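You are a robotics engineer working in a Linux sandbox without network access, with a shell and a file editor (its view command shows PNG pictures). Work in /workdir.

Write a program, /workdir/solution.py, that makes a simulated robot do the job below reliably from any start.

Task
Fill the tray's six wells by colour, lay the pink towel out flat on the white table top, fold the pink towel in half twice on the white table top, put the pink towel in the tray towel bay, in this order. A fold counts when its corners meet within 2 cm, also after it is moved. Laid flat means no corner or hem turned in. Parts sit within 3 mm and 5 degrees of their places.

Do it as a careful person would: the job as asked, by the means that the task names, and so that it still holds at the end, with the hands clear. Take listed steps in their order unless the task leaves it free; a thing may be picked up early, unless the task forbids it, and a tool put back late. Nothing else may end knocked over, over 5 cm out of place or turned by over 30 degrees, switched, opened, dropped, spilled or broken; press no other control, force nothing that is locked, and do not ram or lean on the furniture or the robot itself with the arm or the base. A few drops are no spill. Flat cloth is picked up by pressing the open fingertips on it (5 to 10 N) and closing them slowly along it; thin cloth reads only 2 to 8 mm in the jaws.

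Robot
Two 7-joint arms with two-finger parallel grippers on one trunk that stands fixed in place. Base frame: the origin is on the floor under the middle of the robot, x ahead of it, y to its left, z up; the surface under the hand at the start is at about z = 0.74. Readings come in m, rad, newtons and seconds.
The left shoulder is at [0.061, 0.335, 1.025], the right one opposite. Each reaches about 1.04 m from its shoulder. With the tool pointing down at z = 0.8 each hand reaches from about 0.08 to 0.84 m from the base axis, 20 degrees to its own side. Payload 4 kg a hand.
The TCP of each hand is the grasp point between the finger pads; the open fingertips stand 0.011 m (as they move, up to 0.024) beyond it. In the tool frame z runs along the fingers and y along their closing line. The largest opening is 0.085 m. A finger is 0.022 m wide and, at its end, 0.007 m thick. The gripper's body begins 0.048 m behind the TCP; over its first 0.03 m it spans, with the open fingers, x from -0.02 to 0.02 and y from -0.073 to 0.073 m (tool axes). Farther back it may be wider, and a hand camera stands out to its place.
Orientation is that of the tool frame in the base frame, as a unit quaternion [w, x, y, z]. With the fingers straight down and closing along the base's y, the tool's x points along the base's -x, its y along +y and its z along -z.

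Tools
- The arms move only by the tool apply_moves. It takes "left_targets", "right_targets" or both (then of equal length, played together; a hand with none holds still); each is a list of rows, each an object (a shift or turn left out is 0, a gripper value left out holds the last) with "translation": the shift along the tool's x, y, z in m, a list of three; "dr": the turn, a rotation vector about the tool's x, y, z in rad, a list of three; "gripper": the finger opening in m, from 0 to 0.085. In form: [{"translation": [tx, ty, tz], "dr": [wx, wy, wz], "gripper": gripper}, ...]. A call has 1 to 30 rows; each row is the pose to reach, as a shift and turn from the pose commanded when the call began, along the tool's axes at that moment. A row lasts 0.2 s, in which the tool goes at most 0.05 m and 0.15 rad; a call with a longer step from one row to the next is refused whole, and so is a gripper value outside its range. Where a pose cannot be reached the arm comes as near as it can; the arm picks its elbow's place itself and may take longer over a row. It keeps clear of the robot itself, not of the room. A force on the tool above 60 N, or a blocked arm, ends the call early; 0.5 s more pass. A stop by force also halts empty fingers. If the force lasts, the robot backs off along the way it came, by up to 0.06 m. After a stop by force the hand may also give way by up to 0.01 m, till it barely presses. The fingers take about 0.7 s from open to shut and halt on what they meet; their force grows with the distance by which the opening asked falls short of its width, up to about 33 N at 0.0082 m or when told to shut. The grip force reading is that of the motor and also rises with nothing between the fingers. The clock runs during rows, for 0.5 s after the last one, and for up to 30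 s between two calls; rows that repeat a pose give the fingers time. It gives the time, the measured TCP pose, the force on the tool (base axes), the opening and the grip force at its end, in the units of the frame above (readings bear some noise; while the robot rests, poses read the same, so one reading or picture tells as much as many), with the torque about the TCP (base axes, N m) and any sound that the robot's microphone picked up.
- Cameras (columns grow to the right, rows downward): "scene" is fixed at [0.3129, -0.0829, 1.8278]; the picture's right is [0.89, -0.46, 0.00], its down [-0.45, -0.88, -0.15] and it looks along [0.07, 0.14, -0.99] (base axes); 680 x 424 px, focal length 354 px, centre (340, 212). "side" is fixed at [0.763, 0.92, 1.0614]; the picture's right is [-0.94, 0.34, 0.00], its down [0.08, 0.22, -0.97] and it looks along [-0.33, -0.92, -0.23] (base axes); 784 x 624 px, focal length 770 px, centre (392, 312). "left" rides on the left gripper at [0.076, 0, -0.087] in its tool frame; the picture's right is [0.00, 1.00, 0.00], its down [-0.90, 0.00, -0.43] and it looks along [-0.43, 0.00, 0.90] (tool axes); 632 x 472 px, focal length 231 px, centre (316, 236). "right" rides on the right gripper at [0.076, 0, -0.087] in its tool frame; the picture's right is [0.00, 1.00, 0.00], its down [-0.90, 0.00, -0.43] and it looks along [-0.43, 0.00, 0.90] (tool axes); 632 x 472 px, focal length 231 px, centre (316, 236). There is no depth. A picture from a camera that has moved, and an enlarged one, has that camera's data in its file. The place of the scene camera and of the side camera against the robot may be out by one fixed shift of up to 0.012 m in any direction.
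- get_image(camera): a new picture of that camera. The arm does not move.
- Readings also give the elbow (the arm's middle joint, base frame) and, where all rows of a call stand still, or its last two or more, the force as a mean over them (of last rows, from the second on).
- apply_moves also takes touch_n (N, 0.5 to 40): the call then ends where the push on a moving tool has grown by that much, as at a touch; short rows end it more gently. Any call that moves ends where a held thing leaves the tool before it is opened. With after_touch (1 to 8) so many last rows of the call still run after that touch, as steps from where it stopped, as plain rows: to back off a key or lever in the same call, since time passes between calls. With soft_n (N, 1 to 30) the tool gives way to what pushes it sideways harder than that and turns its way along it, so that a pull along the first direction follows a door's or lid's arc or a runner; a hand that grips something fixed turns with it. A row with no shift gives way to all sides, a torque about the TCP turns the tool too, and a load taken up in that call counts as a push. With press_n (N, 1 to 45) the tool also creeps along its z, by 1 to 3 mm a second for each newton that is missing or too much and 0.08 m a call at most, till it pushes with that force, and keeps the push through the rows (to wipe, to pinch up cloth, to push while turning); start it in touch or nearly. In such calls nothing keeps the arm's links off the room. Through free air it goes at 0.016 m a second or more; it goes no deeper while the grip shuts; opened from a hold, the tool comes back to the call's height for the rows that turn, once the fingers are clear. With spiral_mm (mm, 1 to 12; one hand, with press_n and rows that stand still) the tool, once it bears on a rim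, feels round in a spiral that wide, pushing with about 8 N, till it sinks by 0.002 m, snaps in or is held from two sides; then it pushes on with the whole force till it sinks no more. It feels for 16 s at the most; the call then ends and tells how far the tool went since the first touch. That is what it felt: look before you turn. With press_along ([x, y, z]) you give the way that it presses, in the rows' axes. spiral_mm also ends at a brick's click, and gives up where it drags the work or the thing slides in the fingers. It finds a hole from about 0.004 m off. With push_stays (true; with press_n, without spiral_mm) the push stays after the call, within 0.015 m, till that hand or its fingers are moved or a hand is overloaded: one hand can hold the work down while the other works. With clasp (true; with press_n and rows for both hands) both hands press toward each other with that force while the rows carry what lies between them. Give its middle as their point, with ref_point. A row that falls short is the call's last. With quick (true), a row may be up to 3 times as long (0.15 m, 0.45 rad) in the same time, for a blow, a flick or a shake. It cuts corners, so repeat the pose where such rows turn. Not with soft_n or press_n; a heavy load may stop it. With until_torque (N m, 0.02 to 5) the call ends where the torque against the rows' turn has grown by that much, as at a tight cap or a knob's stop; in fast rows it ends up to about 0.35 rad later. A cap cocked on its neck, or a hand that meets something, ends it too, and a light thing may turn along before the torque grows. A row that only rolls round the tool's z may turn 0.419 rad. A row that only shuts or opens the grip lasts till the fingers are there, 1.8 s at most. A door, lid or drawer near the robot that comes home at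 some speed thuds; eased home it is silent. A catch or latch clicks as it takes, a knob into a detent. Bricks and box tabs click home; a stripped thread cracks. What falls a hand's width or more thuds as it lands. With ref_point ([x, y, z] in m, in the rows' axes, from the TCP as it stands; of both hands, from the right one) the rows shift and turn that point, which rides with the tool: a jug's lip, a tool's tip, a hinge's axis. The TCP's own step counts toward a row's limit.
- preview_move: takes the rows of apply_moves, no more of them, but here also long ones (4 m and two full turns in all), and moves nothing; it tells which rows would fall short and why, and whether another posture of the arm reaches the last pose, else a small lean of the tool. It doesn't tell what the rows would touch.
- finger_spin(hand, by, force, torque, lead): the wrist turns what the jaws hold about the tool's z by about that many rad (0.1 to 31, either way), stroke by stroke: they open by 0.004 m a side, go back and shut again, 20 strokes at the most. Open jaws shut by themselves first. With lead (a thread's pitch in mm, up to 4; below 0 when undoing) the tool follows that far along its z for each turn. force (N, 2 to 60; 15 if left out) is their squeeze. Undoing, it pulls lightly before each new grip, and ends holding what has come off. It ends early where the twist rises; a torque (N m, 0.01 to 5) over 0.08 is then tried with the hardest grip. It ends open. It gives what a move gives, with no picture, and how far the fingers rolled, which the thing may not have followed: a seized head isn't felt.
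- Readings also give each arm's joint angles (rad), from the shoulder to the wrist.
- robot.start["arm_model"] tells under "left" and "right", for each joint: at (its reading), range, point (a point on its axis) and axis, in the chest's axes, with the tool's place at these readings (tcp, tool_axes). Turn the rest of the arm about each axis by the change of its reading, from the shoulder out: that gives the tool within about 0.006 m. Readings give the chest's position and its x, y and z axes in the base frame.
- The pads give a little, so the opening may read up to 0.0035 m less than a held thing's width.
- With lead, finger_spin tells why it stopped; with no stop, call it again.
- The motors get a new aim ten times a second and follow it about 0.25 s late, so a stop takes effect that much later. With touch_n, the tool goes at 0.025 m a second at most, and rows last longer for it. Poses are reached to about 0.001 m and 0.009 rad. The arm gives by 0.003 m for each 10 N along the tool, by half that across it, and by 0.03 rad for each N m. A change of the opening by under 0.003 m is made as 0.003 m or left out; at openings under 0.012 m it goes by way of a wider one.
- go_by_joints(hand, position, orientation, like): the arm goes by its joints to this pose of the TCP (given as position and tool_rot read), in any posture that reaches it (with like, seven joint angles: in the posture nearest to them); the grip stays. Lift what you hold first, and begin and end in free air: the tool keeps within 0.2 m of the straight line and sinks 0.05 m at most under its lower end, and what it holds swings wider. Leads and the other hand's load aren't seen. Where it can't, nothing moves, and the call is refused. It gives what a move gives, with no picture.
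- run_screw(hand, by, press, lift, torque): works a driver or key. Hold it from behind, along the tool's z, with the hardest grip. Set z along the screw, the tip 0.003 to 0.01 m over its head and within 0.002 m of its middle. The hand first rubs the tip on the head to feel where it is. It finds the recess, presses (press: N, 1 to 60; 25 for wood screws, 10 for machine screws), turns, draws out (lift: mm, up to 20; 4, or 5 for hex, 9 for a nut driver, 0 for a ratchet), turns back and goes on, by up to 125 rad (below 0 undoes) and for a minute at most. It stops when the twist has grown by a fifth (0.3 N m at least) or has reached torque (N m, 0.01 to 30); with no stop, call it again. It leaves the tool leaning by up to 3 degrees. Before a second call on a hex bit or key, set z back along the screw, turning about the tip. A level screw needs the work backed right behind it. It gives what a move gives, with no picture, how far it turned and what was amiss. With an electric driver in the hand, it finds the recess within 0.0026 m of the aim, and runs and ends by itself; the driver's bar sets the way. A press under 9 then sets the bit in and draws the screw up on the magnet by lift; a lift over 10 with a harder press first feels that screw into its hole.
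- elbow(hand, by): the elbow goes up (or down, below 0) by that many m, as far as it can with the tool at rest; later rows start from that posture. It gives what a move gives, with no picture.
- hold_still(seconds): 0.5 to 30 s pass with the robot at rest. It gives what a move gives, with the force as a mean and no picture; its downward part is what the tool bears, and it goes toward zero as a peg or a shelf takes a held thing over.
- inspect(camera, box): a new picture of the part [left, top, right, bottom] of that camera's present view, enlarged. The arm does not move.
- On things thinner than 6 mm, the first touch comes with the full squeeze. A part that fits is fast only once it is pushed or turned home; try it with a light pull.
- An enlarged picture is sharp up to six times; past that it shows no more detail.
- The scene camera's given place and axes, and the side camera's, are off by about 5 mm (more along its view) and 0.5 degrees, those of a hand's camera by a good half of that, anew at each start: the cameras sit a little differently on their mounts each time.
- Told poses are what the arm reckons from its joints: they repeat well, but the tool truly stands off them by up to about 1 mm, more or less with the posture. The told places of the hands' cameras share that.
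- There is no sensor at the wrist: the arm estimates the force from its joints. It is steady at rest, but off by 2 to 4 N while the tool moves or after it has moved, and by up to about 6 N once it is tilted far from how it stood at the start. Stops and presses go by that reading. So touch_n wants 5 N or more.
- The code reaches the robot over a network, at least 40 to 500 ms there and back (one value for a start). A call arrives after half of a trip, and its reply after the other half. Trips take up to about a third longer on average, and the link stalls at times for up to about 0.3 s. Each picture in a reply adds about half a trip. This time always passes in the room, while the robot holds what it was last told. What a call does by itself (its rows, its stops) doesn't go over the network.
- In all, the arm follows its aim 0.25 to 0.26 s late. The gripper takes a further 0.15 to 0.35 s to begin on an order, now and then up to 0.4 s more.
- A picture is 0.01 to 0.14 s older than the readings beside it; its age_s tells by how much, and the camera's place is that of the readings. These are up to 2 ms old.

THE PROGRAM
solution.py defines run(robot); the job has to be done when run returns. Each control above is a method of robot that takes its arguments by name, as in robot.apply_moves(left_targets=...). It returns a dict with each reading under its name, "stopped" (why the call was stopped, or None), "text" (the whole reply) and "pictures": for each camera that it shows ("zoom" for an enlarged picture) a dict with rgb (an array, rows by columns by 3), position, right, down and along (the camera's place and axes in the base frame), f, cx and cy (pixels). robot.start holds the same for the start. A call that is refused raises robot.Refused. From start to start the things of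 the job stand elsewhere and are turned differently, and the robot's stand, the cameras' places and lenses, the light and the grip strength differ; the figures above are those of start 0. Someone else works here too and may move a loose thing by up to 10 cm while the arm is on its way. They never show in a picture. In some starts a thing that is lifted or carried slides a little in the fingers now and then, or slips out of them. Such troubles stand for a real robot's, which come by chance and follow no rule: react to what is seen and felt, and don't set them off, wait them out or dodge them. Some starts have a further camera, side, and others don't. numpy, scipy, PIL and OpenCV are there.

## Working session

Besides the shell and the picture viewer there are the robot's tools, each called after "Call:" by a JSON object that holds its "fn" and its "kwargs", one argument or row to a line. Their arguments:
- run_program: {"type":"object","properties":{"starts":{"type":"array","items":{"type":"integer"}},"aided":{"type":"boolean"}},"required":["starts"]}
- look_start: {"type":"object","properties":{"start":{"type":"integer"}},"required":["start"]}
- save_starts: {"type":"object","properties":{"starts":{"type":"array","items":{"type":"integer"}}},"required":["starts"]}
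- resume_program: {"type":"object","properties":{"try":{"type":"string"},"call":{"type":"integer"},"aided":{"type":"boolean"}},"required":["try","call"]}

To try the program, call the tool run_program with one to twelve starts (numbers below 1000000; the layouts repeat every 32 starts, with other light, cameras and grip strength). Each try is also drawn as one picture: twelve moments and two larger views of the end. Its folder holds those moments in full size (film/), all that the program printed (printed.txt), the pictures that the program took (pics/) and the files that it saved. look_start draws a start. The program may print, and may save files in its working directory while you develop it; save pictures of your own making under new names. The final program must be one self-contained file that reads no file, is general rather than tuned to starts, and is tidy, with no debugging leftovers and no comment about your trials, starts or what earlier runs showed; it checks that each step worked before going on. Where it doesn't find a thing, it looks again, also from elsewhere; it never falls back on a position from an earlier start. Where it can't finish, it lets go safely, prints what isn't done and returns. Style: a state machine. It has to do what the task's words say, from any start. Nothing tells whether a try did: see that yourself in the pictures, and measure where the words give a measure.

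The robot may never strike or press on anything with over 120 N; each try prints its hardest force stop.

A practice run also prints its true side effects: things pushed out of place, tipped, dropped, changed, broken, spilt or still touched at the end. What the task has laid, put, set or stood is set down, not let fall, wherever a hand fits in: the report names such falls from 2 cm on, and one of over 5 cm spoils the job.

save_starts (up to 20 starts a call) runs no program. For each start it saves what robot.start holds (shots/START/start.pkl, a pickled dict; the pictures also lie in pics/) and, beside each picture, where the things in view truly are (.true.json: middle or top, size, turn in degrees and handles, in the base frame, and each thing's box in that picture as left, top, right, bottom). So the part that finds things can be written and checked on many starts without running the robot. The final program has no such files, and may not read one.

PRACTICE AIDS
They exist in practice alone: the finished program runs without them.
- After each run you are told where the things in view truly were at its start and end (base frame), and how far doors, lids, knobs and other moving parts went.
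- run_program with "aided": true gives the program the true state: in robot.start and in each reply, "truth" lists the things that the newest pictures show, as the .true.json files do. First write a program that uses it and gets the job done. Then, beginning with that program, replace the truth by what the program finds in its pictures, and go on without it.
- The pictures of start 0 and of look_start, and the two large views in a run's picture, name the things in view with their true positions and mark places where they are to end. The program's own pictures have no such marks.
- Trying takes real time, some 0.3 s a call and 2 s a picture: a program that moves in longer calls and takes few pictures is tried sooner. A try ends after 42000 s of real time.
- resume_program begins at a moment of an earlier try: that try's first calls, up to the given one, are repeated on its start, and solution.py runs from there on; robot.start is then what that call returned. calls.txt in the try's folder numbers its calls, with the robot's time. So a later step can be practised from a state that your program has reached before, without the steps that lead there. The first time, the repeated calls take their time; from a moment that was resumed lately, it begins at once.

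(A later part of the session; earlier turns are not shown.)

```bash
cd /workdir/runs; for s in 38 46; do echo "=== $s"; grep -v "KEEP\|TELL" 075_start$s/log.txt | awk '/DROPPED/{f=1} f' | head -60 | cut -c1-200; done
```

```text
=== 38
[ 184.4] DROPPED red 1 call 124
carry: dropped
[ 184.4] == set down red
[ 186.8] == search red
[ 207.9] sits red 0.1111 [-0.3467 -0.1507  0.1455] 0.5706
[ 207.9] likely [0.5372 0.1974 0.752 ] 0.3198
[ 216.9] anyhow 0.7364
[ 216.9] astray [0.5042 0.1596 0.7518] 90.0866 err [ 0.1 -0.5  0.8] TILT 90
[ 216.9] == pick up red
[ 216.9] pick 2.5847 [0.5302 0.188  0.7698] -2.3121 [-0.001  -0.0011] slant 90.0
[ 226.6] grip 0.0 18.2
[ 226.6] == set down red
[ 226.6] set [ 0.4773 -0.033   0.7692] -1.5291 [-0.  0.]
[ 233.0] set at [-0.5413  0.597   0.706 ] err [-0.4  0.6  0.7] TILT 90
[ 235.4] == search red
[ 258.3] sits red 0.0353 [-0.2113  0.277  18.9842] 0.2903
[ 258.3] likely [ 0.4729 -0.0214  0.752 ] 0.345
[ 267.9] anyhow 0.6788
[ 267.9] astray [ 0.4778 -0.0717  0.7518] 89.8592 err [ 0.7 -0.7  0.9] TILT 90
[ 267.9] == pick up red
[ 267.9] pick 1.0063 [ 0.4758 -0.0179  0.7678] -1.5328 [ 0.0292 -0.7678] slant 45.8366
[ 278.7] grip 0.0 17.7
[ 278.7] == set down red
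[ 278.7] set [ 0.3227 -0.032   0.7938] -3.6247 [ 0.7015 -0.3713]
[ 290.2] set at [ 0.5556 -0.1272 -0.3649] err [-1.4 -1.  -0.3] TILT 1
[ 292.6] == search red
   REACH 203 ['left hand out of reach, approached as far as the arm can: row 12 (row 12: joint 1 at its end (1 is at the shoulder); short by 0.005 m and 0.0 rad)']
search: a move was stopped: out of reach
[ 306.8] == search red
   REACH 210 ['left hand out of reach, approached as far as the arm can: row 12 (row 12: joint 1 at its end (1 is at the shoulder); short by 0.003 m and 0.0 rad)']
search: a move was stopped: out of reach
[ 316.8] == search red
   REACH 217 ['left hand out of reach, approached as far as the arm can: row 13 (row 13: joint 1 at its end (1 is at the shoulder); short by 0.039 m and 0.017 rad)']
search: a move was stopped: out of reach
[ 327.1] == search red
   REACH 224 ['left hand out of reach, approached as far as the arm can: row 12 (row 12: joint 1 at its end (1 is at the shoulder); short by 0.003 m and 0.0 rad)']
search: a move was stopped: out of reach
[ 337.4] == search red
   REACH 231 ['left hand out of reach, approached as far as the arm can: row 12 (row 12: joint 1 at its end (1 is at the shoulder); short by 0.003 m and 0.0 rad)']
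search: a move was stopped: out of reach
[ 348.2] == search red
   REACH 238 ['left hand out of reach, approached as far as the arm can: row 12 (row 12: joint 1 at its end (1 is at the shoulder); short by 0.004 m and 0.0 rad)']
search: a move was stopped: out of reach
[ 359.8] == search red
   REACH 245 ['left hand out of reach, approached as far as the arm can: row 12 (row 12: joint 1 at its end (1 is at the shoulder); short by 0.005 m and 0.0 rad)']
search: a move was stopped: out of reach
[ 371.4] == search red
   REACH 252 ['left hand out of reach, approached as far as the arm can: row 12 (row 12: joint 1 at its end (1 is at the shoulder); short by 0.004 m and 0.0 rad)']
search: a move was stopped: out of reach
[ 382.4] == search red
   REACH 259 ['left hand out of reach, approached as far as the arm can: row 13 (row 13: joint 1 at its end (1 is at the shoulder); short by 0.039 m and 0.017 rad)']
search: a move was stopped: out of reach
[ 393.5] == search red
   REACH 266 ['left hand out of reach, approached as far as the arm can: row 12 (row 12: joint 1 at its end (1 is at the shoulder); short by 0.004 m and 0.0 rad)']
search: a move was stopped: out of reach
[ 404.4] == search red
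   REACH 273 ['left hand out of reach, approached as far as the arm can: row 12 (row 12: joint 1 at its end (1 is at the shoulder); short by 0.004 m and 0.0 rad)']
search: a move was stopped: out of reach
[ 415.2] == search red
   REACH 280 ['left hand out of reach, approached as far as the arm can: row 12 (row 12: joint 1 at its end (1 is at the shoulder); short by 0.004 m and 0.0 rad)']
=== 46
[  57.6] DROPPED black 3 call 29
carry: dropped
[  57.6] == set down black
[  60.1] == search black
[  82.1] sits black 0.1366 [-0.1451  0.417  -0.0205] 0.3878
[  82.1] likely [0.2743 0.1754 0.752 ] 0.2775
[  91.5] anyhow 0.5667
[  91.5] astray [0.2774 0.1841 0.7607] 88.1469 err [ 0.7  0.2 -0.4] TILT 90
[  91.5] == pick up black
[  91.5] pick 2.3054 [0.2895 0.1616 0.7729] -4.2178 [ 0.0154 -0.0285] slant 90.0
[ 101.2] grip -0.0002 17.3
[ 101.2] == set down black
[ 101.2] set [ 0.6224 -0.0397  0.7682] -6.0475 [0. 0.]
[ 110.2] set at [ 0.4253 -0.812   0.2747] err [-0.3  0.2 -0.2] TILT 91
[ 112.7] == search black
[ 139.2] sits black 0.1296 [-0.1854  0.4107 -0.028 ] 0.5121
[ 139.2] likely [ 0.6383 -0.0366  0.752 ] 0.4171
[ 150.3] anyhow 0.8545
[ 150.3] astray [ 0.6477 -0.032   0.7563] 88.8727 err [-0.6  0.2 -0.1] TILT 90
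[ 150.3] == pick up black
[ 150.3] pick 0.5679 [ 0.6108 -0.0404  0.7695] -6.0587 [0.7323 0.1672] slant 45.8366
[ 163.8] grip -0.0002 17.2
[ 163.8] == set down black
[ 163.8] set [ 0.6119 -0.0339  0.7774] -3.7072 [ 0.6743 -0.4271]
   SOUND 100 ['heard: thud']
   STOP 100 stopped in row 26 (left hand): the held thing left the tool; the commanded pose is now the measured one
set down: a move was stopped: stopped in row 26 (left hand): the held thing left the tool; the commanded pose is now the measured one
[ 170.9] == set down black
[ 173.5] == search black
[ 196.7] sits black 0.1235 [ 0.0221  0.2104 -0.007 ] 0.3418
[ 196.7] likely [ 0.6503 -0.0646  0.752 ] 0.4393
[ 209.5] anyhow 0.7424
[ 209.5] astray [ 0.643  -0.0541  0.7571] 90.8338 err [ 0.2 -0.1 -0.3] TILT 90
[ 209.5] == pick up black
[ 209.5] == choose black
[ 209.5] == approach red
[ 214.0] sight red [0.5348 0.0744 0.74  ] 0.7091 err [-0.2  1.4  0. ]
[ 214.0] == grasp red
[ 216.1] sight red [0.5348 0.0742 0.74  ] 0.7636 err [-0.2  1.2  0. ]
[ 221.1] grip -0.0004 17.4
[ 221.1] == carry red
[ 224.7] held red [ 0.9082  1.1283 -0.0181] share 0.7636 tilt 1.5677 err [0.2 1.1 0. ] TILT 1
[ 224.7] == insert red
[ 229.4] rise -18.8745 stopped in row 2 (left hand): the force on the tool changed  err [0.4 0.6 0.2]
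[ 229.4] == release red
[ 231.9] == choose red
[ 231.9] == approach blue
[ 235.7] sight blue [ 0.4207 -0.0464  0.74  ] 0.8158 err [-0.3  1.6  0. ]
[ 235.7] == grasp blue
[ 237.6] sight blue [ 0.4209 -0.0466  0.74  ] 0.8052 err [-0.1  1.4  0. ]
[ 243.5] grip -0.0005 17.0
[ 243.5] == carry blue
[ 247.1] held blue [0.6014 0.3194 0.0182] share 0.375 tilt 1.2035 err [-0.6  1.3 -0.4] TILT 1
[ 247.1] == insert blue
[ 251.8] rise -19.1359 stopped in row 2 (left hand): the force on the tool changed  err [-0.5  0.4 -0.1]
[ 251.8] == release blue
[ 254.2] == choose blue
[ 254.2] == approach orange
[ 257.5] sight orange [0.5164 0.2544 0.74  ] 0.9545 err [0.4 0.4 0. ]
[ 257.5] == grasp orange
```

```bash
cd /workdir/dev; cat src/45_rescue.py src/35_astray.py
```

```text
# ------------------------------------------------------------------ bringing back a part that has fallen

SLANTS = (0.0, 0.3, 0.6, 0.8, math.pi / 2)      # of the fingers against a part's axis
STANDING_SLANT = 0.9                            # up to which the hand can stand the part up
DEPTHS = (PAD_DEPTH, 0.006, 0.002, -0.002, -0.006)
RESCUE_HEIGHT = 0.19


def odd_holds(part):
    """Ways to hold a part however it lies, by its round body or by its two ends: how poor the
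    hold is, the width between the pads, and the tool's place and axes."""
    kind, axis = part.kind, part.rot[:, 2]
    level = unit(np.cross(axis, UP)) if part.tilt > 0.02 else part.rot[:, 1]

    def holds(poor, width, middle, closing, fingers, depth):
        for y in (closing, -closing):
            if fingers[2] < -0.55 and abs(y[2]) < 0.45:
                yield (poor + 2 * abs(y[2]) + 1 + fingers[2], width, middle - fingers * (tip_length(width) - depth),
                       np.array([np.cross(y, fingers), y, fingers]).T)
    for spin in np.arange(24) * math.pi / 12:
        across = turn_about(axis * spin) @ level
        for slant, share in itertools.product(SLANTS, (0.5, 0.62, 0.8)):
            for depth in DEPTHS if slant > 0.5 else DEPTHS[:1]:
                past_axis = depth * math.sin(slant) + 0.011 * math.cos(slant)
                poor = (100 * max(0.0, 0.010 - past_axis) + 3 * (past_axis < 0.002) + 2 * (slant > STANDING_SLANT)
                        + abs(share - 0.62))
                yield from holds(poor, 2 * kind.radius, part.at(share * kind.profile[-1][1]), across,
                                 turn_about(across * slant) @ -axis, depth)
        if kind.height + APPROACH_GAP < FULL_OPEN:
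            for aside in (-0.006, 0.0, 0.006):
                yield from holds(3.5 + 50 * abs(aside), kind.height, part.at(kind.height / 2) + aside * level, axis, across, 0.005)


class Rescuer:
    """The states that find a part which is not where it should be, and stand it on the table again."""

    def __init__(self, wells):
        self.wells, self.arms, self.eyes, self.hand = wells, wells.arms, wells.eyes, wells.hand
        self.part = None
        self.chance = np.random.default_rng(0)

    def search(self):
        """Looks for the target in its well, then all over the table and the tray."""
        wells, colour = self.wells, self.wells.target
        wells.loose.pop(colour, None)
        views = list(wells.lookouts())
        wells.follow_tray(views)
        wells.map_clutter(views)
        if wells.sits(colour, wells.well_views()):
            return "choose"
        part = self.part = self.find(KINDS[colour], views)
        note('astray', part.foot, math.degrees(part.tilt), terr(part))
        if part.tilt > 0.1 or wells.tray.covers(part.foot):
            return "pick up"
        wells.loose[colour] = Part(part.kind, at_height(part.foot, self.eyes.table_z), raising(part.rot[:, 2]) @ part.rot)
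        return "choose"

    def find(self, kind, views):
        """Takes a close look from three sides at each place that shows a part's colour."""
        eyes, tray = self.eyes, self.wells.tray
        ring = tray.ring(kind.colour, 0.002)
        places = grid(tray.top[:2] - [0.12, 0.68], tray.top[:2] + [0.55, 0.17], 0.004)
        for place in likely_places([screened(view, ring) for view in views], kind, places, eyes.table_z):
            close = []
            for pose in eyes.facing(place[:2], 0.29, 0.4 * heading(np.radians([0, 120, 240]))):
                with contextlib.suppress(Setback):
                    self.wells.travel(pose)
                box = place + 0.07 * np.vstack([np.eye(3), -np.eye(3)])
                close.append(screened(eyes.close_up(eyes.look(self.hand), self.hand, box, margin=0), ring))
            stash('near', views=close, colour=kind.colour, at=place)
            part = find_anyhow(close, kind, place, tray)
            if part:
                return part
        raise Setback(f"the {kind.colour} part is not in sight")

    def posed(self, xyz, rot):
        """The pose at a place if the arm gets there and above it, else None."""
        pose = Pose.of(xyz, rot, self.arms.middle_yaw(self.hand, xyz - WRIST_TO_TCP * rot[:, 2]))
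        inward = pose.lean @ unit((self.arms.shoulder[self.hand] - xyz)[:2])
        reached = all(self.arms.reaches(self.hand, pose.but(by=UP * up)) for up in (0.0, 0.08))
        return pose if reached and inward < 0.5 else None

    def risk_at(self, middle):
        """A function that tells what a pose near a place risks with the ground and with the other things."""
        wells = self.wells
        ground = wells.tray.ground(np.vstack([grid(middle[:2] - half, middle[:2] + half, step).reshape(-1, 2)
                                              for half, step in ((0.055, 0.003), (0.16, 0.012))]))
        parts = [part.surface() for part in (*wells.loose.values(), *map(wells.in_well, wells.seated))]
        parts, clutter = (points[norm((points - middle)[:, :2]) < 0.2] for points in (
            np.vstack([np.zeros((0, 3)), *parts]), wells.clutter[~wells.tray.covers(wells.clutter, 0.01)]))

        def risked(pose, opening):
            over, off_parts, off_clutter = (pose.clearance(opening, points).min(initial=1.0) for points in (ground, parts, clutter))
            return 20 * (over < 0.0005) + 0.03 * risk(over) + 0.5 * risk(off_parts) + 0.05 * risk(off_clutter)
        return risked

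    def pick_up(self):
        """Comes down round the part at a slant from which it can be stood up, or else from straight above.
        Where other parts are in the way, these go first."""
        wells, arms, hand, part = self.wells, self.arms, self.hand, self.part
        risked, own = self.risk_at(part.at(part.kind.height / 2)), np.vstack(part.pieces() + part.cap())
        least, best, width = 12.0, None, None
        for cost, between, xyz, rot in sorted(odd_holds(part), key=lambda hold: hold[0]):
            pose = self.posed(xyz, rot) if cost < least else None
            if pose:
                opening = between + APPROACH_GAP
                cost += risked(pose, opening) + 0.3 * risk(pose.clearance(opening, own).min()) + 0.5 * self.chance.random()
                if cost < least:
                    least, best, width = cost, pose, between
        if least > 6 and wells.loose:
            return "choose"
        if best is None:
            raise Setback(f"the fingers find no room round the {part.kind.colour} part")
        note('pick', least, best.xyz, best.yaw, best.lean, 'slant', math.degrees(math.acos(min(1, -best.rot[:, 2] @ part.rot[:, 2]))))
        wells.travel(best.but(by=UP * 0.06, grip=width + APPROACH_GAP), RESCUE_HEIGHT)
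        arms.move({hand: best}, touch_n=7)
        pose = arms.pose(hand)
        if norm(pose.xyz - best.xyz) > 0.004:
            raise Setback(f"the fingers do not get down round the {part.kind.colour} part")
        wells.close_on(width)
        wells.held = Part(part.kind, (part.foot - pose.xyz) @ pose.rot, pose.rot.T @ part.rot)
        return "set down"

    def free_place(self):
        """A place on the table within easy reach that is far from all things."""
        wells = self.wells
        places = grid((wells.tray.top[0], -0.04), (0.7, wells.tray.top[1] + 0.13), 0.01).reshape(-1, 2)
        places = places[~wells.tray.covers(places, 0.06)]
        things = np.vstack([wells.clutter[::5], *(part.surface()[::7] for part in wells.loose.values())])[:, :2]
        room = np.minimum(norm(places[:, None] - things).min(1, initial=1.0), 0.13)
        return places[(room - 0.15 * np.abs(norm(places - self.arms.shoulder[self.hand][:2]) - 0.56)).argmax()]

    def setting_pose(self):
        """The pose that has the held part on the table: upright if the hold allows, else with its top to the robot."""
        wells, now = self.wells, self.arms.aim[self.hand]
        kind, axis = wells.held.kind, wells.carried(now).rot[:, 2]
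        stands = -axis @ now.rot[:, 2] > math.cos(STANDING_SLANT)
        level = raising(axis if stands else -now.rot[:, 2]) @ now.rot
        place = at_height(self.free_place(), self.eyes.table_z)
        risked, options = self.risk_at(place), []
        for spin in np.arange(24) * math.pi / 12:
            rot = turn_about(UP * spin) @ level
            part = wells.carried(Pose.of(np.zeros(3), rot, 0.0))
            pose = self.posed(place - at_height(part.at(kind.height / 2), np.vstack(part.pieces())[:, 2].min()), rot)
            if pose:
                to_robot = (part.rot[:2, 2] - rot[:2, 2]) @ unit((self.arms.shoulder[self.hand] - place)[:2])
                options.append((risked(pose, FULL_OPEN / 2 + kind.radius) - to_robot + 0.1 * abs(pose.yaw - now.yaw), pose))
        if not options:
            raise Setback(f"there is no place to set the {kind.colour} part down")
        return min(options, key=lambda option: option[0])[1]

    def set_down(self):
        """Puts the part that is still in the hand on the table, and withdraws the open hand."""
        wells, arms, hand = self.wells, self.arms, self.hand
        if wells.held and wells.has_part():
            pose = self.setting_pose()
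            note('set', pose.xyz, pose.yaw, pose.lean)
            arms.go({hand: arms.aim[hand].but(by=UP * 0.04)}, speed=0.1)
            wells.travel(pose.but(by=UP * 0.03), RESCUE_HEIGHT)
            if wells.has_part():
                arms.move({hand: pose.but(by=-UP * 0.015)}, touch_n=6)
                note('set at', (arms.pose(hand).xyz - pose.xyz) * 1000, terr(wells.carried(arms.pose(hand))))
        wells.held = None
        arms.grip(hand, min(FULL_OPEN, max(arms.opening[hand], arms.width(hand) + APPROACH_GAP)))
        arms.move({hand: arms.aim[hand].but(by=-0.05 * arms.aim[hand].rot[:, 2])}, speed=0.1)
        return "search"


# ------------------------------------------------------------------ finding a part that has fallen

VOXEL = 0.003
POSTURES = [turn_about(UP * spin) @ turn_about([tilt, 0.0, 0.0])
            for tilt in np.radians([0, 25, 50, 72, 90, 105]) for spin in np.radians(np.arange(0, 360, 12))]


def screened(view, ring):
    """A copy of a view without a well's ring and without dark areas wider than any part, such as the robot's body."""
    view = view.without([ring])
    width = round(0.06 * view.f / (view.place[2] - ring[0, 2]))
    dark = has_colour(view.terms, "black", pale=True).astype(np.uint8)
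    view.hidden |= 255 * cv2.dilate(cv2.erode(dark, np.ones((width, width))), np.ones((width * 5 // 4,) * 2))
    return view


def filled_mask(view, colour, distance):
    """Where a view shows a colour, with labels filled in; what is hidden counts as undecided."""
    width = 2 * round(0.013 * view.f / distance) + 1
    shown = has_colour(view.terms, colour, pale=colour not in ("red", "orange")) & (view.hidden == 0)
    shown = cv2.morphologyEx(shown.astype(np.uint8), cv2.MORPH_OPEN, np.ones((width // 10 + 1,) * 2))
    if colour not in ("green", "purple"):
        shown = cv2.morphologyEx(shown, cv2.MORPH_CLOSE, cv2.getStructuringElement(cv2.MORPH_ELLIPSE, (width, width)))
    return np.where(view.hidden > 0, 0.5, shown).astype(np.float32)


def likely_places(views, kind, places, table_z):
    """The few points over the places at which the views agree best on a part's colour."""
    points = np.stack([at_height(places, table_z + z) for z in (0.012, 0.025, 0.04, 0.06)])
    shown = seen = 0
    for view in views:
        pixels = view.project(points)
        shown = shown + view.sample(view.mask(kind.colour), pixels)
        seen = seen + view.sees(pixels)
    scores = np.array([cv2.GaussianBlur(level, (0, 0), 2.5) - cv2.GaussianBlur(level, (0, 0), 9)
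                       for level in shown / (seen + 0.7)])
    for _ in range(3):
        best = points.reshape(-1, 3)[scores.argmax()]
        note('likely', best, scores.max())
        if scores.max() > 0.05:
            yield best
        scores[:, norm(places - best[:2]) < 0.05] = -1


def likely_poses(views, kind, place, table_z, count=8):
    """The poses near a place in which a part lies best within its colour in all views."""
    margin, inner = 22, np.array([30, 30, 28])
    origin = at_height(place[:2] - VOXEL * (margin + inner[:2] / 2), table_z - VOXEL * margin)
    voxels = origin + VOXEL * np.moveaxis(np.indices(inner + 2 * margin), 0, -1)
    shown = np.mean([view.sample(filled_mask(view, kind.colour, norm(place - view.place)), view.project(voxels), 0.3)
                     for view in views], 0) ** 2
    shown[voxels[..., 2] < table_z - VOXEL] = -1
    middle = UP * kind.profile[-1][1] / 2 + UP * 0.015 * kind.has_head
    skin = [at_height(CIRCLE[::6] * (kind.radius - 0.0015), z) for z in np.linspace(0.002, kind.profile[-1][1] - 0.002, 5)]
    skin = np.vstack(skin + [piece[::5] for piece in Part(kind, np.zeros(3)).pieces()[1:]]) - middle
    found = []
    for rot in POSTURES:
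        steps = np.round(skin @ rot.T / VOXEL).astype(int) + margin
        scores = sum(shown[i:i + inner[0], j:j + inner[1], k:k + inner[2]] for i, j, k in steps) / len(skin)
        best = np.unravel_index(scores.argmax(), scores.shape)
        found.append((scores.max(), Part(kind, voxels[tuple(np.add(best, margin))] - rot @ middle, rot)))
    parts = []
    for _, part in sorted(found, key=lambda f: -f[0]):
        if len(parts) < count and all(part.unlike(other) for other in parts):
            parts.append(part)
    return parts


def label_height(views, part):
    """How high above the foot of a lying part the middle of its label shows."""
    heights = np.arange(0.010, part.kind.profile[-1][1] - 0.010, 0.0005)
    normals = at_height(CIRCLE, 0.0) @ part.rot.T
    skin = part.foot + heights[:, None, None] * part.rot[:, 2] + part.kind.radius * normals
    pale = 0
    for view in views:
        facing = normals @ unit(view.place - part.foot) > 0.3
        _, saturation, brightness = colour_terms(view.sample(view.rgb, view.project(skin[:, facing])), view.white)
        pale = pale + ((saturation < 0.25) & (brightness > -0.8)).sum(1)
    return heights[pale >= 0.6 * pale.min() + 0.4 * pale.max()][[0, -1]].mean()


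def end_brightness(views, part, height):
    """The log brightness of an end of the cup against that of its side."""
    middle, outward = part.at(part.kind.height / 2), unit(part.at(height) - part.at(part.kind.height / 2))
    view = max(views, key=lambda v: unit(v.place - part.at(height)) @ outward)
    if unit(view.place - part.at(height)) @ outward < 0.08:
        return -0.4
    ring = at_height(CIRCLE * part.kind.radius, 0.0) @ part.rot.T
    end, side = (np.median(view.sample(view.terms[2], view.project(points)))
                 for points in (part.at(height) + 0.5 * ring, middle + ring[ring @ (view.place - middle) > 0]))
    return end - side


def right_way_up(views, part):
    """A lying part with its foot at the proper end, as told by its label or by the cup's dark mouth."""
    kind = part.kind
    if kind.has_head or part.tilt < 1.1:
        return part
    middle = kind.profile[-1][1] / 2
    if kind.label_at:
        wrong = (label_height(views, part) - middle) * (kind.label_at - middle) < 0
    else:
        wrong = end_brightness(views, part, 0.0) < end_brightness(views, part, kind.height)
    return part.turned(math.pi * part.rot[:, 0], middle) if wrong else part


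def fitted_freely(views, part):
    middle = part.at(part.kind.height / 2) - part.foot
    return part.fitted(views, shifts(np.eye(3), 0.005) + turns(np.eye(3), 0.2, middle), 0.006)


def find_anyhow(views, kind, place, tray):
    """The part near a place, whether it stands, leans or lies; or None."""
    def feet(half, step):
        return tray.ground(grid(place[:2] - half, place[:2] + half, step).reshape(-1, 2))

    def best_of(guesses):
        return max((fitted_freely(views, guess) for guess in guesses if guess), key=lambda fit: fit[1])
    part, share = best_of([find_standing(views, kind, feet(0.05, 0.003)),
                           *likely_poses(views, kind, place, tray.top[2] - TRAY_HEIGHT)])
    if share < 0.5:
        part, share = best_of([part, *(Part(kind, foot) for foot in feet(0.035, 0.01))])
    note('anyhow', share)
    return fitted_freely(views, right_way_up(views, part))[0] if share > 0.35 else None
```

```bash
cd /workdir/dev; cat src/40_wells.py
```

```text
# ------------------------------------------------------------------ filling the wells

PAD_DEPTH = 0.012       # from the fingertips to the middle of the hold
APPROACH_GAP = 0.014    # how much wider than a part the jaws are as they come down
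RELEASE_GAP = 0.007
SQUEEZES = (0.004, 0.0075)      # by how much the jaws are told to close past a part, first and if that is weak
FIRM_GRIP = 15.0
TILTS = (0.0, -0.15, 0.15, -0.3, 0.3, -0.42)
TRAVEL_HEIGHT = 0.165   # of the TCP over the table; the fingers clear every part


def hold_pose(kind, foot, yaw, tilt):
    """The pose that holds a standing part, tilted about the jaws' closing line."""
    pose = Pose(foot, yaw, tilt * heading(yaw))
    return pose.but(by=UP * kind.grip_at - pose.rot[:, 2] * (tip_length(kind.grip_width) - PAD_DEPTH))


def risk(clearance):
    return 30 * np.exp(-np.minimum(clearance, 0.03) / 0.002)


class Holds:
    """The reachable poses that hold a part at a place, and what each of them risks."""

    def __init__(self, arms, hand, part, gap, others, clutter, any_spin=True):
        kind = part.kind
        middle = arms.middle_yaw(hand, part.foot)
        first, count = (0.0, 24) if any_spin else (angle_of(part.rot[:, 0]), 2)
        yaws = [nearest_turn(first + 2 * math.pi * k / count, middle) for k in range(count)]
        options = [(tilt, hold_pose(kind, part.foot, yaw, tilt)) for yaw in yaws for tilt in TILTS]
        options = [(tilt, pose) for tilt, pose in options
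                   if arms.reaches(hand, pose) and arms.reaches(hand, pose.but(by=UP * 0.06))]
        self.tilts = np.array([tilt for tilt, _ in options])
        self.poses = [pose for _, pose in options]

        def clearances(points):
            points = points[norm((points - part.foot)[:, :2]) < 0.14]
            return np.array([pose.clearance(kind.grip_width + gap, points).min(initial=1.0) for pose in self.poses])
        self.own_cost = (np.abs(self.tilts) + 0.1 * np.array([pose.yaw - middle for pose in self.poses]) ** 2
                         + 0.1 * risk(clearances(clutter)))
        self.risks = {colour: risk(clearances(points)) for colour, points in others.items()}

    def best(self, present, tilt):
        """The cost and the pose of the best hold at a tilt, among the parts that are present."""
        costs = self.own_cost + sum(self.risks[colour] for colour in present if colour in self.risks)
        costs = np.where(self.tilts == tilt, costs, 1e6)
        return (costs.min(), self.poses[costs.argmin()]) if self.poses else (1e6, None)


class WellFiller:
    """The states that bring the parts to their wells."""

    def __init__(self, arms, eyes):
        self.arms, self.eyes = arms, eyes
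        self.hand = "left"
        self.tray = None
        self.loose = {}             # the parts on the table, by colour
        self.seated = {}            # the turn of each part that is in its well
        self.clutter = np.zeros((0, 3))
        self.target = None          # the colour in work
        self.take_at = self.set_at = self.tilt = None
        self.held = None            # the part in the hand, in the tool's frame
        self.insertions = 0         # tried since the part was taken

    # -- looking

    def in_well(self, colour):
        return Part(KINDS[colour], self.tray.seat(colour), self.seated.get(colour, np.eye(3)))

    def lookouts(self):
        """Views of the table from one place after another."""
        for x, y, lean in ((0.42, 0.22, 0.0), (0.66, 0.25, 0.3), (0.50, 0.45, 0.1), (0.52, 0.0, 0.2)):
            yaw = nearest_turn(math.pi, self.arms.middle_yaw(self.hand, (x, y)))
            pose = Pose((x, y, self.eyes.table_z + 0.33), yaw, (lean, 0.0))
            self.travel(self.arms.leant_into_reach(self.hand, pose))
            yield self.eyes.look(self.hand)

    def travel(self, pose, height=TRAVEL_HEIGHT):
        """Goes up, across and down to a pose."""
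        now = self.arms.aim[self.hand]
        level = self.eyes.table_z + height
        path = [self.arms.leant_into_reach(self.hand, p.but(z=level)) if p.xyz[2] < level else p for p in (now, pose)]
        across = [self.arms.leant_into_reach(self.hand, path[0].towards(path[1], k / 6)) for k in range(1, 6)]
        far = norm(pose.xyz - now.xyz) > 0.1
        self.arms.go({self.hand: [path[0].but(), *(across if far else []), path[1], pose]})

    def places_near(self, middle, reach, step=0.004):
        feet = at_height(grid(middle[:2] - reach, middle[:2] + reach, step).reshape(-1, 2), self.eyes.table_z)
        return feet[~self.tray.covers(feet)]

    def locate_tray(self):
        """Finds the tray, and learns from its rings how the hand's camera sits."""
        views = []
        for view in self.lookouts():
            views.append(view)
            tray = find_tray(views, self.eyes.table_z)
            if tray:
                break
        else:
            raise Setback("the tray is not in sight")
        middle = tray.rings().mean(0)
        views = []
        for turn in (-1.6, 0.0, 1.6):
            pose = Pose(at_height(middle, self.eyes.table_z + TRAVEL_HEIGHT), self.arms.middle_yaw(self.hand, middle) + turn)
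            self.travel(self.arms.leant_into_reach(self.hand, pose.but(by=-0.025 * pose.rot[:, 0])))
            views.append(self.eyes.close_up(self.eyes.look(self.hand), self.hand, tray.rings(), margin=25))
        mount, tray, misfit = calibrate(views, tray)
        if misfit > 0.0003:
            raise Setback("the views of the rings do not agree")
        self.eyes.mount[self.hand], self.tray = mount, tray
        note('mount', mount * 1000, misfit, tray.top, 'cam-tcp', (views[-1].told_place - self.arms.pose(self.hand).xyz - self.arms.pose(self.hand).rot @ [.0763, 0, -.087]) * 1000)
        return "survey"

    def follow_tray(self, views):
        """Brings the tray's place up to date; says whether it was seen."""
        for view in views:
            for guess in (self.tray, find_tray([view], self.eyes.table_z, self.tray.wells)):
                if guess:
                    tray, share = guess.followed(view)
                    if share > 0.5:
                        self.tray = tray
                        return True
        return False

    def survey(self):
        """Finds the parts that are not yet in their wells."""
        views = []
        wanted = [colour for colour in KINDS if colour not in self.seated]
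        for view in self.lookouts():
            views.append(view)
            if len(views) > 1:
                self.follow_tray(views)
                for seen in views:
                    self.hide_wells(seen)
                feet = self.places_near(np.array([0.6, 0.15]), np.array([0.38, 0.45]))
                found = {colour: find_standing(views, KINDS[colour], feet) for colour in wanted}
                self.loose = {colour: part for colour, part in found.items() if part}
                if len(self.loose) == len(wanted):
                    break
        note('found', {c: terr(p) for c, p in self.loose.items()})
        self.map_clutter(views)
        return "choose"

    def map_clutter(self, views):
        """Notes where the towel and the wooden things are, to keep the fingers off them."""
        places = grid((0.2, -0.3), (0.98, 0.6), 0.006).reshape(-1, 2)
        for part in self.loose.values():
            places = places[norm(places - part.foot[:2]) > part.kind.radius + 0.006]
        table_z = self.eyes.table_z
        self.clutter = np.vstack([at_height(places[plan_map(views, colour, places, table_z + seen_at) > 0.7], table_z + top)
                                  for colour, seen_at, top in (("wood", 0.024, 0.024), ("pink", 0.015, 0.04))])

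    # -- planning

    def holds(self, colour):
        """The holds on a part where it stands and in its well."""
        loose = {c: part.surface() for c, part in self.loose.items() if c != colour}
        seats = {c: self.in_well(c).surface() for c in KINDS if c != colour}
        nothing = np.zeros((0, 3))
        part = self.loose[colour]
        return (Holds(self.arms, self.hand, part, APPROACH_GAP, loose,
                      np.vstack([self.clutter, *(seats[c] for c in self.seated)]), not part.kind.has_head),
                Holds(self.arms, self.hand, self.in_well(colour), RELEASE_GAP, seats,
                      np.vstack([nothing, *loose.values()])))

    @staticmethod
    def best_transfer(holds, loose, seated):
        """The cost of the best way to move a part, the poses that take and set it, and their tilt."""
        ways = [(holds[0].best(loose, tilt), holds[1].best(seated, tilt), tilt) for tilt in TILTS]
        take, put, tilt = min(ways, key=lambda way: way[0][0] + way[1][0])
        return take[0] + put[0], take[1], put[1], tilt

    def choose(self):
        """Picks the part to go on with, from the order that leaves the fingers most room."""
        if len(self.seated) == len(KINDS):
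            return "check wells"
        if not self.loose:
            self.target = next(colour for colour in KINDS if colour not in self.seated)
            return "search"
        holds = {colour: self.holds(colour) for colour in self.loose}

        @functools.cache
        def best_order(left):
            if not left:
                return 0.0, None
            seated = set(KINDS) - left - (set(KINDS) - set(self.loose) - set(self.seated))
            return min((self.best_transfer(holds[c], left, seated)[0] + best_order(left - {c})[0]
                        + 0.01 * len(left) * KINDS[c].height, c) for c in left)
        self.target = best_order(frozenset(self.loose))[1]
        self.plan(holds[self.target])
        return "approach"

    def plan(self, holds):
        cost, self.take_at, self.set_at, self.tilt = self.best_transfer(holds, self.loose, self.seated)
        if cost >= 1e6:
            raise Setback(f"the {self.target} part is out of reach")

    # -- moving a part

    def sight_target(self, reach):
        """Finds the target anew, in an enlarged picture. Returns the whole view and how far it has moved."""
        before = self.loose[self.target]
        whole = self.eyes.look(self.hand)
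        self.hide_wells(whole)
        part = find_standing([whole], before.kind, self.places_near(before.foot, reach, 0.003))
        if part is None:
            raise Setback(f"the {self.target} part is no longer where it was")
        view = self.eyes.close_up(whole, self.hand, np.vstack(part.pieces()))
        sight = at_height(unit((part.foot - view.place)[:2]), 0.0)
        part, share = part.best_fitted(view, shifts(LEVEL, 0.005) + turns([UP], 0.3 * part.kind.has_head),
                                       np.outer([0, -0.007, 0.007], sight))
        if share < 0.3:
            raise Setback(f"the {self.target} part's outline is not clear")
        note('sight', self.target, part.foot, share, terr(part))
        self.loose[self.target] = part
        return whole, norm(part.foot - before.foot)

    def approach(self):
        """Goes over the target and takes a closer look at it and at its neighbours."""
        kind = KINDS[self.target]
        height = max(TRAVEL_HEIGHT, kind.height + 0.07)
        over = self.take_at.but(z=self.eyes.table_z + height, grip=kind.grip_width + APPROACH_GAP)
        self.travel(self.arms.leant_into_reach(self.hand, over))
        whole, moved = self.sight_target(0.13)
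        for colour, part in self.loose.items():
            if colour != self.target and norm(part.foot - self.loose[self.target].foot) < 0.16:
                self.loose[colour] = find_standing([whole], part.kind, self.places_near(part.foot, 0.12)) or part
        yaw = self.take_at.yaw
        self.plan(self.holds(self.target))
        return "approach" if moved > 0.03 or abs(self.take_at.yaw - yaw) > 0.8 else "grasp"

    def grasp(self):
        """Comes down round the target, closes on it and notes how it sits in the hand."""
        arms, hand, kind = self.arms, self.hand, KINDS[self.target]
        above = UP * (kind.height - kind.grip_at + PAD_DEPTH + 0.018)
        self.travel(self.take_at.but(by=above), max(TRAVEL_HEIGHT, kind.height + 0.07))
        if self.sight_target(0.03)[1] > 0.008:
            return "approach"
        part = self.loose[self.target]
        yaw = nearest_turn(angle_of(part.rot[:, 0]), self.take_at.yaw, math.pi) if kind.has_head else self.take_at.yaw
        pose = hold_pose(kind, part.foot, yaw, self.tilt)
        arms.go({hand: pose.but(by=above - UP * 0.008)})
        arms.go({hand: pose}, touch_n=7)
        self.close_on(kind.grip_width)
        pose = arms.pose(hand)
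        self.held = Part(kind, (part.foot - pose.xyz) @ pose.rot * [1, 0, 1], pose.rot.T @ part.rot)
        self.insertions = 0
        del self.loose[self.target]
        return "carry"

    def close_on(self, width):
        """Closes the jaws on a part of a known width till the grip is firm."""
        for squeeze in SQUEEZES:
            self.arms.grip(self.hand, width - squeeze)
            note('grip', self.arms.width(self.hand) - width, self.arms.reading[self.hand + "_grasp_force"])
            if self.arms.reading[self.hand + "_grasp_force"] > FIRM_GRIP:
                break
        if not self.has_part() or self.arms.width(self.hand) > width + 0.004:
            raise Setback(f"the jaws missed the {self.target} part")

    def has_part(self):
        return self.arms.width(self.hand) > self.arms.opening[self.hand] + 0.0012

    def carried(self, pose):
        return Part(self.held.kind, pose.xyz + pose.rot @ self.held.foot, pose.rot @ self.held.rot)

    def upright_at(self, foot):
        """The pose that holds the carried part upright with its foot at a place."""
        rot = raising(self.carried(self.set_at).rot[:, 2]) @ self.set_at.rot
        return Pose.of(foot - rot @ self.held.foot, rot, self.set_at.yaw)

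    def headroom(self, start, end):
        """The height over the table at which a carried part's foot clears what is on its way."""
        way = np.linspace(start[:2], end[:2], 20)
        parts = [*self.loose.values(), *map(self.in_well, self.seated)]
        tops = [p.at(p.kind.height)[2] - self.eyes.table_z for p in parts if norm(way - p.foot[:2]).min() < 0.12]
        return max([0.065, *tops]) + 0.02

    def carry(self):
        """Takes the part to a place just beyond its well, from which the camera sees both apart."""
        part, well = self.carried(self.arms.pose(self.hand)), self.tray.well(self.target)
        beyond = well[:2] + (1.7 * part.kind.radius + 0.003) * heading(self.set_at.yaw)
        pose = self.upright_at(at_height(beyond, self.eyes.table_z + self.headroom(part.foot, well)))
        self.travel(self.arms.leant_into_reach(self.hand, pose), pose.xyz[2] - self.eyes.table_z)
        if self.sight_well() > 0.015:
            seats = {c: self.in_well(c).surface() for c in self.seated}
            holds = Holds(self.arms, self.hand, self.in_well(self.target), RELEASE_GAP, seats, np.zeros((0, 3)))
            self.set_at = holds.best(self.seated, self.tilt)[1] or self.set_at
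            return "carry"
        return "insert"

    def sight_well(self):
        """Measures the part in the hand and the tray in one picture. Returns how far the well has moved."""
        if not self.has_part():
            raise Setback(f"the {self.target} part has slipped out")
        pose, before = self.arms.pose(self.hand), self.tray.well(self.target)
        part = self.carried(pose)
        whole = self.eyes.look(self.hand)
        self.hide_parts(whole, part)
        if not self.follow_tray([whole]):
            raise Setback("the tray is no longer where it was")
        view = self.eyes.close_up(whole, self.hand, np.vstack([*part.pieces(), self.tray.ring(self.target, 0.012)]))
        across, closing, pivot = at_height(heading(pose.yaw), 0.0), pose.rot[:, 1], part.rot[:, 2] * part.kind.grip_at
        freedoms = (shifts([across], 0.003) + shifts([closing], 0.0015) + shifts([UP], 0.0005)
                    + turns([closing], 0.06, pivot) + turns([across], 0.04 if part.kind.has_head else 0.005, pivot))
        swings = np.outer([0, -0.07, 0.07] if part.kind.has_head else [0], across)
        fitted, share = part.best_fitted(view, freedoms, np.outer([0, -0.007, 0.007], across), swings)
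        note('held', self.target, (fitted.foot - part.foot) * 1000, 'share', share, 'tilt', math.degrees(fitted.tilt), terr(fitted))
        if share > 0.25:
            part = fitted
            self.held = Part(part.kind, (part.foot - pose.xyz) @ pose.rot, pose.rot.T @ part.rot)
        self.hide_parts(view, part)
        tray, share = self.tray.fitted(view, 0.003)
        if share > 0.4:
            self.tray = tray
        return norm(self.tray.well(self.target) - before)

    def hide_parts(self, view, *more):
        for part in (*map(self.in_well, self.seated), *more):
            view.hide(part.pieces() + part.cap(), 2)

    def hide_wells(self, view):
        view.hide([self.tray.ring(colour, 0.003) for colour in KINDS])
        self.hide_parts(view)

    def insert(self):
        """Lowers the part into its well, feeling for the floor. A touch on the rim tells anew how
        far the foot stands out of the jaws."""
        arms, hand = self.arms, self.hand
        well, seat = self.tray.well(self.target), self.tray.seat(self.target)
        over = self.upright_at(at_height(well, self.carried(arms.aim[hand]).foot[2]))
        arms.go({hand: [arms.leant_into_reach(hand, over), self.upright_at(well + UP * 0.022)]}, speed=0.15, rest=1)
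        touched = arms.move({hand: self.upright_at(seat - UP * 0.008)}, touch_n=7)
        if not self.has_part():
            raise Setback(f"the {self.target} part has slipped out")
        pose = arms.pose(hand)
        rise = self.carried(pose).foot[2] - well[2]
        note('rise', rise * 1000, touched and touched[:60], terr(self.carried(pose)))
        if rise < -0.008:
            return "release"
        self.held.foot += pose.rot.T @ UP * (-0.0005 - rise)
        self.insertions += 1
        if self.insertions == 4:
            raise Setback(f"the {self.target} part does not go into its well")
        return "carry"

    def release(self):
        """Lets go of the part on the floor of its well and withdraws."""
        arms, hand, colour = self.arms, self.hand, self.target
        spin = angle_of(self.carried(arms.pose(hand)).rot[:, 0])
        arms.grip(hand, KINDS[colour].grip_width + RELEASE_GAP)
        self.held = None
        self.seated[colour] = turn_about(UP * spin)
        arms.go({hand: arms.aim[hand].but(by=UP * 0.06)}, speed=0.15)
        return "choose"

    # -- checking

    def well_views(self):
        """Enlarged pictures of the row of wells from three sides."""
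        views = []
        for turn in (-1.3, 0.0, 1.3):
            middle = self.tray.rings().mean(0)
            pose = Pose(at_height(middle, self.eyes.table_z + 0.22), self.arms.middle_yaw(self.hand, middle) + turn)
            self.travel(self.arms.leant_into_reach(self.hand, pose.but(by=0.04 * pose.rot[:, 0])))
            points = np.vstack([piece for colour in KINDS for piece in self.in_well(colour).pieces()])
            views.append(self.eyes.close_up(self.eyes.look(self.hand), self.hand, points))
        return views

    def sits(self, colour, views):
        """Whether the views show a part upright on the floor of its well. Notes it as seated or not."""
        kind, seat = KINDS[colour], self.tray.seat(colour)
        self.seated.pop(colour, None)
        views = [view.without([piece for other in map(self.in_well, self.seated) for piece in other.pieces() + other.cap()
                               if norm(other.foot - view.place) < norm(seat - view.place) + 0.005]) for view in views]
        freedoms = shifts(LEVEL, 0.001) + shifts([UP], 0.003) + turns(LEVEL, 0.03) + turns([UP], 0.3 * kind.has_head)
        guesses = [Part(kind, foot, turn_about(UP * spin)) for foot in (seat, self.tray.well(colour))
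                   for spin in (np.arange(8) * math.pi / 8 if kind.has_head else [0.0])]
        part, share = max((guess.fitted(views, freedoms, 0.004, above=self.tray.top[2] + 0.004) for guess in guesses),
                          key=lambda fit: fit[1])
        note('sits', colour, share, (part.foot - seat) * 1000, math.degrees(part.tilt))
        if share > 0.3 and (np.abs(part.foot - seat) < [0.003, 0.003, 0.006]).all() and part.tilt < 0.07:
            self.seated[colour] = turn_about(UP * angle_of(part.rot[:, 0]))
        return colour in self.seated

    def sight_tray(self):
        """Brings the tray's place up to date from the first lookout that shows it."""
        for view in self.lookouts():
            self.hide_parts(view)
            if self.follow_tray([view]):
                return
        raise Setback("the tray is not in sight")

    def check(self):
        """Sees that every part sits in its well."""
        self.sight_tray()
        views = self.well_views()
        stash('wells', views=views, tray=self.tray, seated=self.seated)
        for self.target in KINDS:
            if not self.sits(self.target, views):
                raise Setback(f"the {self.target} part does not sit in its well")
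        return "find room"
```

```bash
cd /workdir/runs; for s in 46; do echo "=== $s"; grep -v "KEEP\|TELL\|sight \|grip \|held \|rise" 075_start$s/log.txt | awk '/release orange/{f=1} f' | head -50 | cut -c1-170; done; for s in 55 44 34; do echo "=== $s"; grep -v "KEEP\|TELL\|sight \|grip \|== approach\|== grasp\|== insert\|== carry\|== choose\|== release" 075_start$s/log.txt | awk '/DROPPED/{f=1} f' | head -42 | cut -c1-170; done; cat 075_start34/printed.txt | tail
```

```text
=== 46
[ 272.4] == release orange
[ 274.8] == choose orange
[ 274.8] == approach green
[ 277.4] == grasp green
[ 284.2] == carry green
[ 287.0] == insert green
[ 292.1] == release green
[ 294.9] == choose green
[ 294.9] == approach purple
[ 297.6] == grasp purple
[ 305.1] == carry purple
[ 309.6] == insert purple
[ 314.6] == release purple
[ 317.4] == choose purple
[ 317.4] == search black
[ 339.3] sits black 0.1083 [-0.0775  0.3034 -0.0231] 0.4632
[ 339.3] likely [ 0.6506 -0.0635  0.752 ] 0.4441
[ 350.9] anyhow 0.7152
[ 350.9] astray [ 0.643  -0.054   0.7574] 91.095 err [ 0.2 -0.1 -0.1] TILT 90
[ 350.9] == pick up black
pick up: the fingers find no room round the black part
[ 350.9] == set down black
[ 355.6] == search black
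[ 378.8] sits black 0.142 [ 0.0202  0.0479 -0.0007] 0.1131
[ 378.8] likely [ 0.6504 -0.0634  0.752 ] 0.4454
[ 390.6] anyhow 0.7394
[ 390.6] astray [ 0.643  -0.0545  0.7568] 90.0782 err [ 0.3 -0.4 -0.2] TILT 90
[ 390.6] == pick up black
pick up: the fingers find no room round the black part
[ 390.6] == set down black
[ 394.9] == search black
[ 416.7] sits black 0.1384 [ 0.293  -0.0424 -0.026 ] 0.6044
[ 416.7] likely [ 0.6499 -0.063   0.752 ] 0.4407
[ 429.6] anyhow 0.7455
[ 429.6] astray [ 0.6431 -0.0543  0.7567] 89.9174 err [ 0.3 -0.2 -0.3] TILT 90
[ 429.6] == pick up black
pick up: the fingers find no room round the black part
[ 429.6] == set down black
[ 433.6] == search black
[ 456.7] sits black 0.1264 [-0.0893  0.0318  0.0005] 0.0853
[ 456.7] likely [ 0.6502 -0.0631  0.752 ] 0.4464
[ 468.3] anyhow 0.7121
[ 468.3] astray [ 0.643  -0.0545  0.7569] 90.4378 err [ 0.3 -0.4 -0.3] TILT 90
[ 468.3] == pick up black
pick up: the fingers find no room round the black part
[ 468.3] == set down black
[ 472.3] == search black
[ 493.9] sits black 0.1271 [ 0.1605  0.0165 -0.0084] 0.354
[ 493.9] likely [ 0.6501 -0.0631  0.752 ] 0.4425
[ 505.5] anyhow 0.7333
=== 55
[ 207.8] DROPPED purple 3 call 122
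carry: dropped
[ 207.8] == set down purple
[ 210.7] == search purple
[ 235.9] sits purple 0.0823 [ 0.2568 -0.0667 19.0815] 0.1948
[ 235.9] likely [0.4563 0.4011 0.78  ] 0.405
[ 248.2] anyhow 0.7527
[ 248.2] astray [0.549  0.3659 0.7672] 86.5341 err [ 0.5 -0.6  0.6] TILT 87
[ 248.2] == pick up purple
[ 248.2] pick 6.6125 [0.4671 0.4038 0.7937] -0.2578 [ 0.5956 -0.4508] slant 45.8366
[ 262.9] == set down purple
[ 262.9] set [ 0.4647 -0.0171  0.8317] -3.7709 [ 0.6429 -0.4706]
   SOUND 157 ['heard: thud']
   STOP 157 stopped in row 16 (left hand): the held thing left the tool; the commanded pose is now the measured one
set down: a move was stopped: stopped in row 16 (left hand): the held thing left the tool; the commanded pose is now the measured one
[ 268.6] == set down purple
[ 271.5] == search purple
[ 299.1] sits purple 0.1014 [ 0.0296 -0.0644 -0.0051] 0.5606
[ 299.1] likely [0.5762 0.2726 0.752 ] 0.4196
[ 311.4] anyhow 0.8079
[ 311.4] astray [0.6265 0.1851 0.7462] 88.0204 err [1.6 0.7 0.2] TILT 88
[ 311.4] == pick up purple
[ 311.4] pick 1.1664 [0.5971 0.2392 0.7672] -1.0727 [ 0.3517 -0.6468] slant 45.8366
[ 324.5] == set down purple
[ 324.5] set [ 0.4659 -0.0204  0.8023] -3.6909 [ 0.6786 -0.4179]
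[ 335.6] set at [ 0.5944 -0.012   0.4318] err [-1.2 -0.  -0. ] TILT 1
[ 338.5] == search purple
[ 366.0] sits purple 0.0949 [ 0.0672 -0.2277 -0.0034] 0.3069
[ 366.0] likely [ 0.476  -0.0307  0.8   ] 0.2836
[ 378.5] anyhow 0.791
[ 378.5] astray [ 0.4816 -0.029   0.7401] 0.1502 err [ 0.6 -0.1  0.6]
   REACH 222 ['left hand out of reach, approached as far as the arm can: row 13 (row 13: joint 6, 7 at its end (1 is at the shoulder); short by 0.003 m and 0.07 rad)']
approach: a move was stopped: out of reach
[ 385.0] == search purple
[ 411.6] sits purple 0.0897 [-0.0269 -0.0461 -0.6132] 0.6938
[ 411.6] likely [ 0.4762 -0.0308  0.8   ] 0.2824
[ 424.1] anyhow 0.791
[ 424.1] astray [ 0.4814 -0.0292  0.7404] 0.0687 err [ 0.4 -0.2  0.9]
   REACH 250 ['left hand out of reach, approached as far as the arm can: row 13 (row 13: joint 6, 7 at its end (1 is at the shoulder); short by 0.004 m and 0.07 rad)']
approach: a move was stopped: out of reach
[ 430.3] == search purple
[ 456.8] sits purple 0.0727 [ 0.1444 -0.292  18.8988] 0.1688
=== 44
[  88.1] DROPPED red 5 call 46
carry: dropped
[  88.1] == set down red
[  90.9] == search red
[ 114.9] sits red 0.344 [-0.3316  0.2698 -0.7793] 0.2487
[ 133.9] held blue [-1.3128 -0.3852  0.1083] share 0.8049 tilt 0.5749 err [-1.1  0.4 -0.8] TILT 1
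[ 139.3] rise -19.7976 stopped in row 2 (left hand): the force on the tool changed  err [-0.9  0.3 -0.8]
[ 155.7] held orange [ 0.0661 -0.5411 -0.0295] share 0.971 tilt 0.9879 err [-1.4  0.4  0.1] TILT 1
[ 161.3] rise -19.4284 stopped in row 2 (left hand): the force on the tool changed  err [-0.2  0.  -0.4]
[ 177.5] held green [ 0.5754 -0.8645  0.1096] share 0.7105 tilt 0.4578 err [-0.9 -0.1 -0.4] TILT 1
[ 183.2] rise -19.6827 stopped in row 2 (left hand): the force on the tool changed  err [ 0.5 -0.2 -1.7]
[ 216.2] held purple [-0.2533 -1.978   0.1341] share 0.7174 tilt 2.1477 err [-2.2 -0.1 -0.9] TILT 1
[ 221.8] rise -19.3695 stopped in row 2 (left hand): the force on the tool changed  err [-1.9 -0.  -0.9] TILT 1
[ 224.3] == check wells purple
check wells: the tray is not in sight
[ 237.1] == search purple
[ 262.6] sits purple 0.6467 [ 0.9822  0.2383 -0.5158] 0.8223
[ 262.6] == check wells purple
check wells: the tray is not in sight
[ 279.1] == search purple
[ 304.7] sits purple 0.6622 [1.0229 0.2216 0.062 ] 0.516
[ 304.7] == check wells purple
check wells: the tray is not in sight
[ 320.1] == search purple
[ 345.1] sits purple 0.6933 [ 0.9573  0.2074 -0.3862] 0.8773
[ 345.1] == check wells purple
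check wells: the tray is not in sight
[ 359.6] == search purple
[ 383.7] sits purple 0.6467 [ 0.8198  0.0315 -0.4177] 0.8285
[ 383.7] == check wells purple
check wells: the tray is not in sight
[ 399.3] == search purple
[ 424.2] sits purple 0.6233 [ 0.812   0.3015 -0.5575] 0.8845
[ 424.2] == check wells purple
check wells: the tray is not in sight
[ 439.5] == search purple
[ 464.1] sits purple 0.6486 [ 0.8063  0.133  -0.4858] 0.7965
[ 464.1] == check wells purple
check wells: the tray is not in sight
[ 479.7] == search purple
[ 504.5] sits purple 0.6824 [ 0.9271  0.2907 -0.3902] 0.8739
[ 504.5] == check wells purple
=== 34
[  56.6] DROPPED black 1 call 29
carry: dropped
[  56.6] == set down black
[  58.9] == search black
[  79.1] sits black 0.068 [0.1646 0.0807 0.0061] 0.346
[  79.1] likely [0.4881 0.2313 0.78  ] 0.5479
[  88.6] anyhow 0.7182
[  88.6] astray [0.4893 0.2306 0.74  ] 1.7488 err [-106.2  141.3 -131. ] TILT 1
given up in approach
calls 206
```

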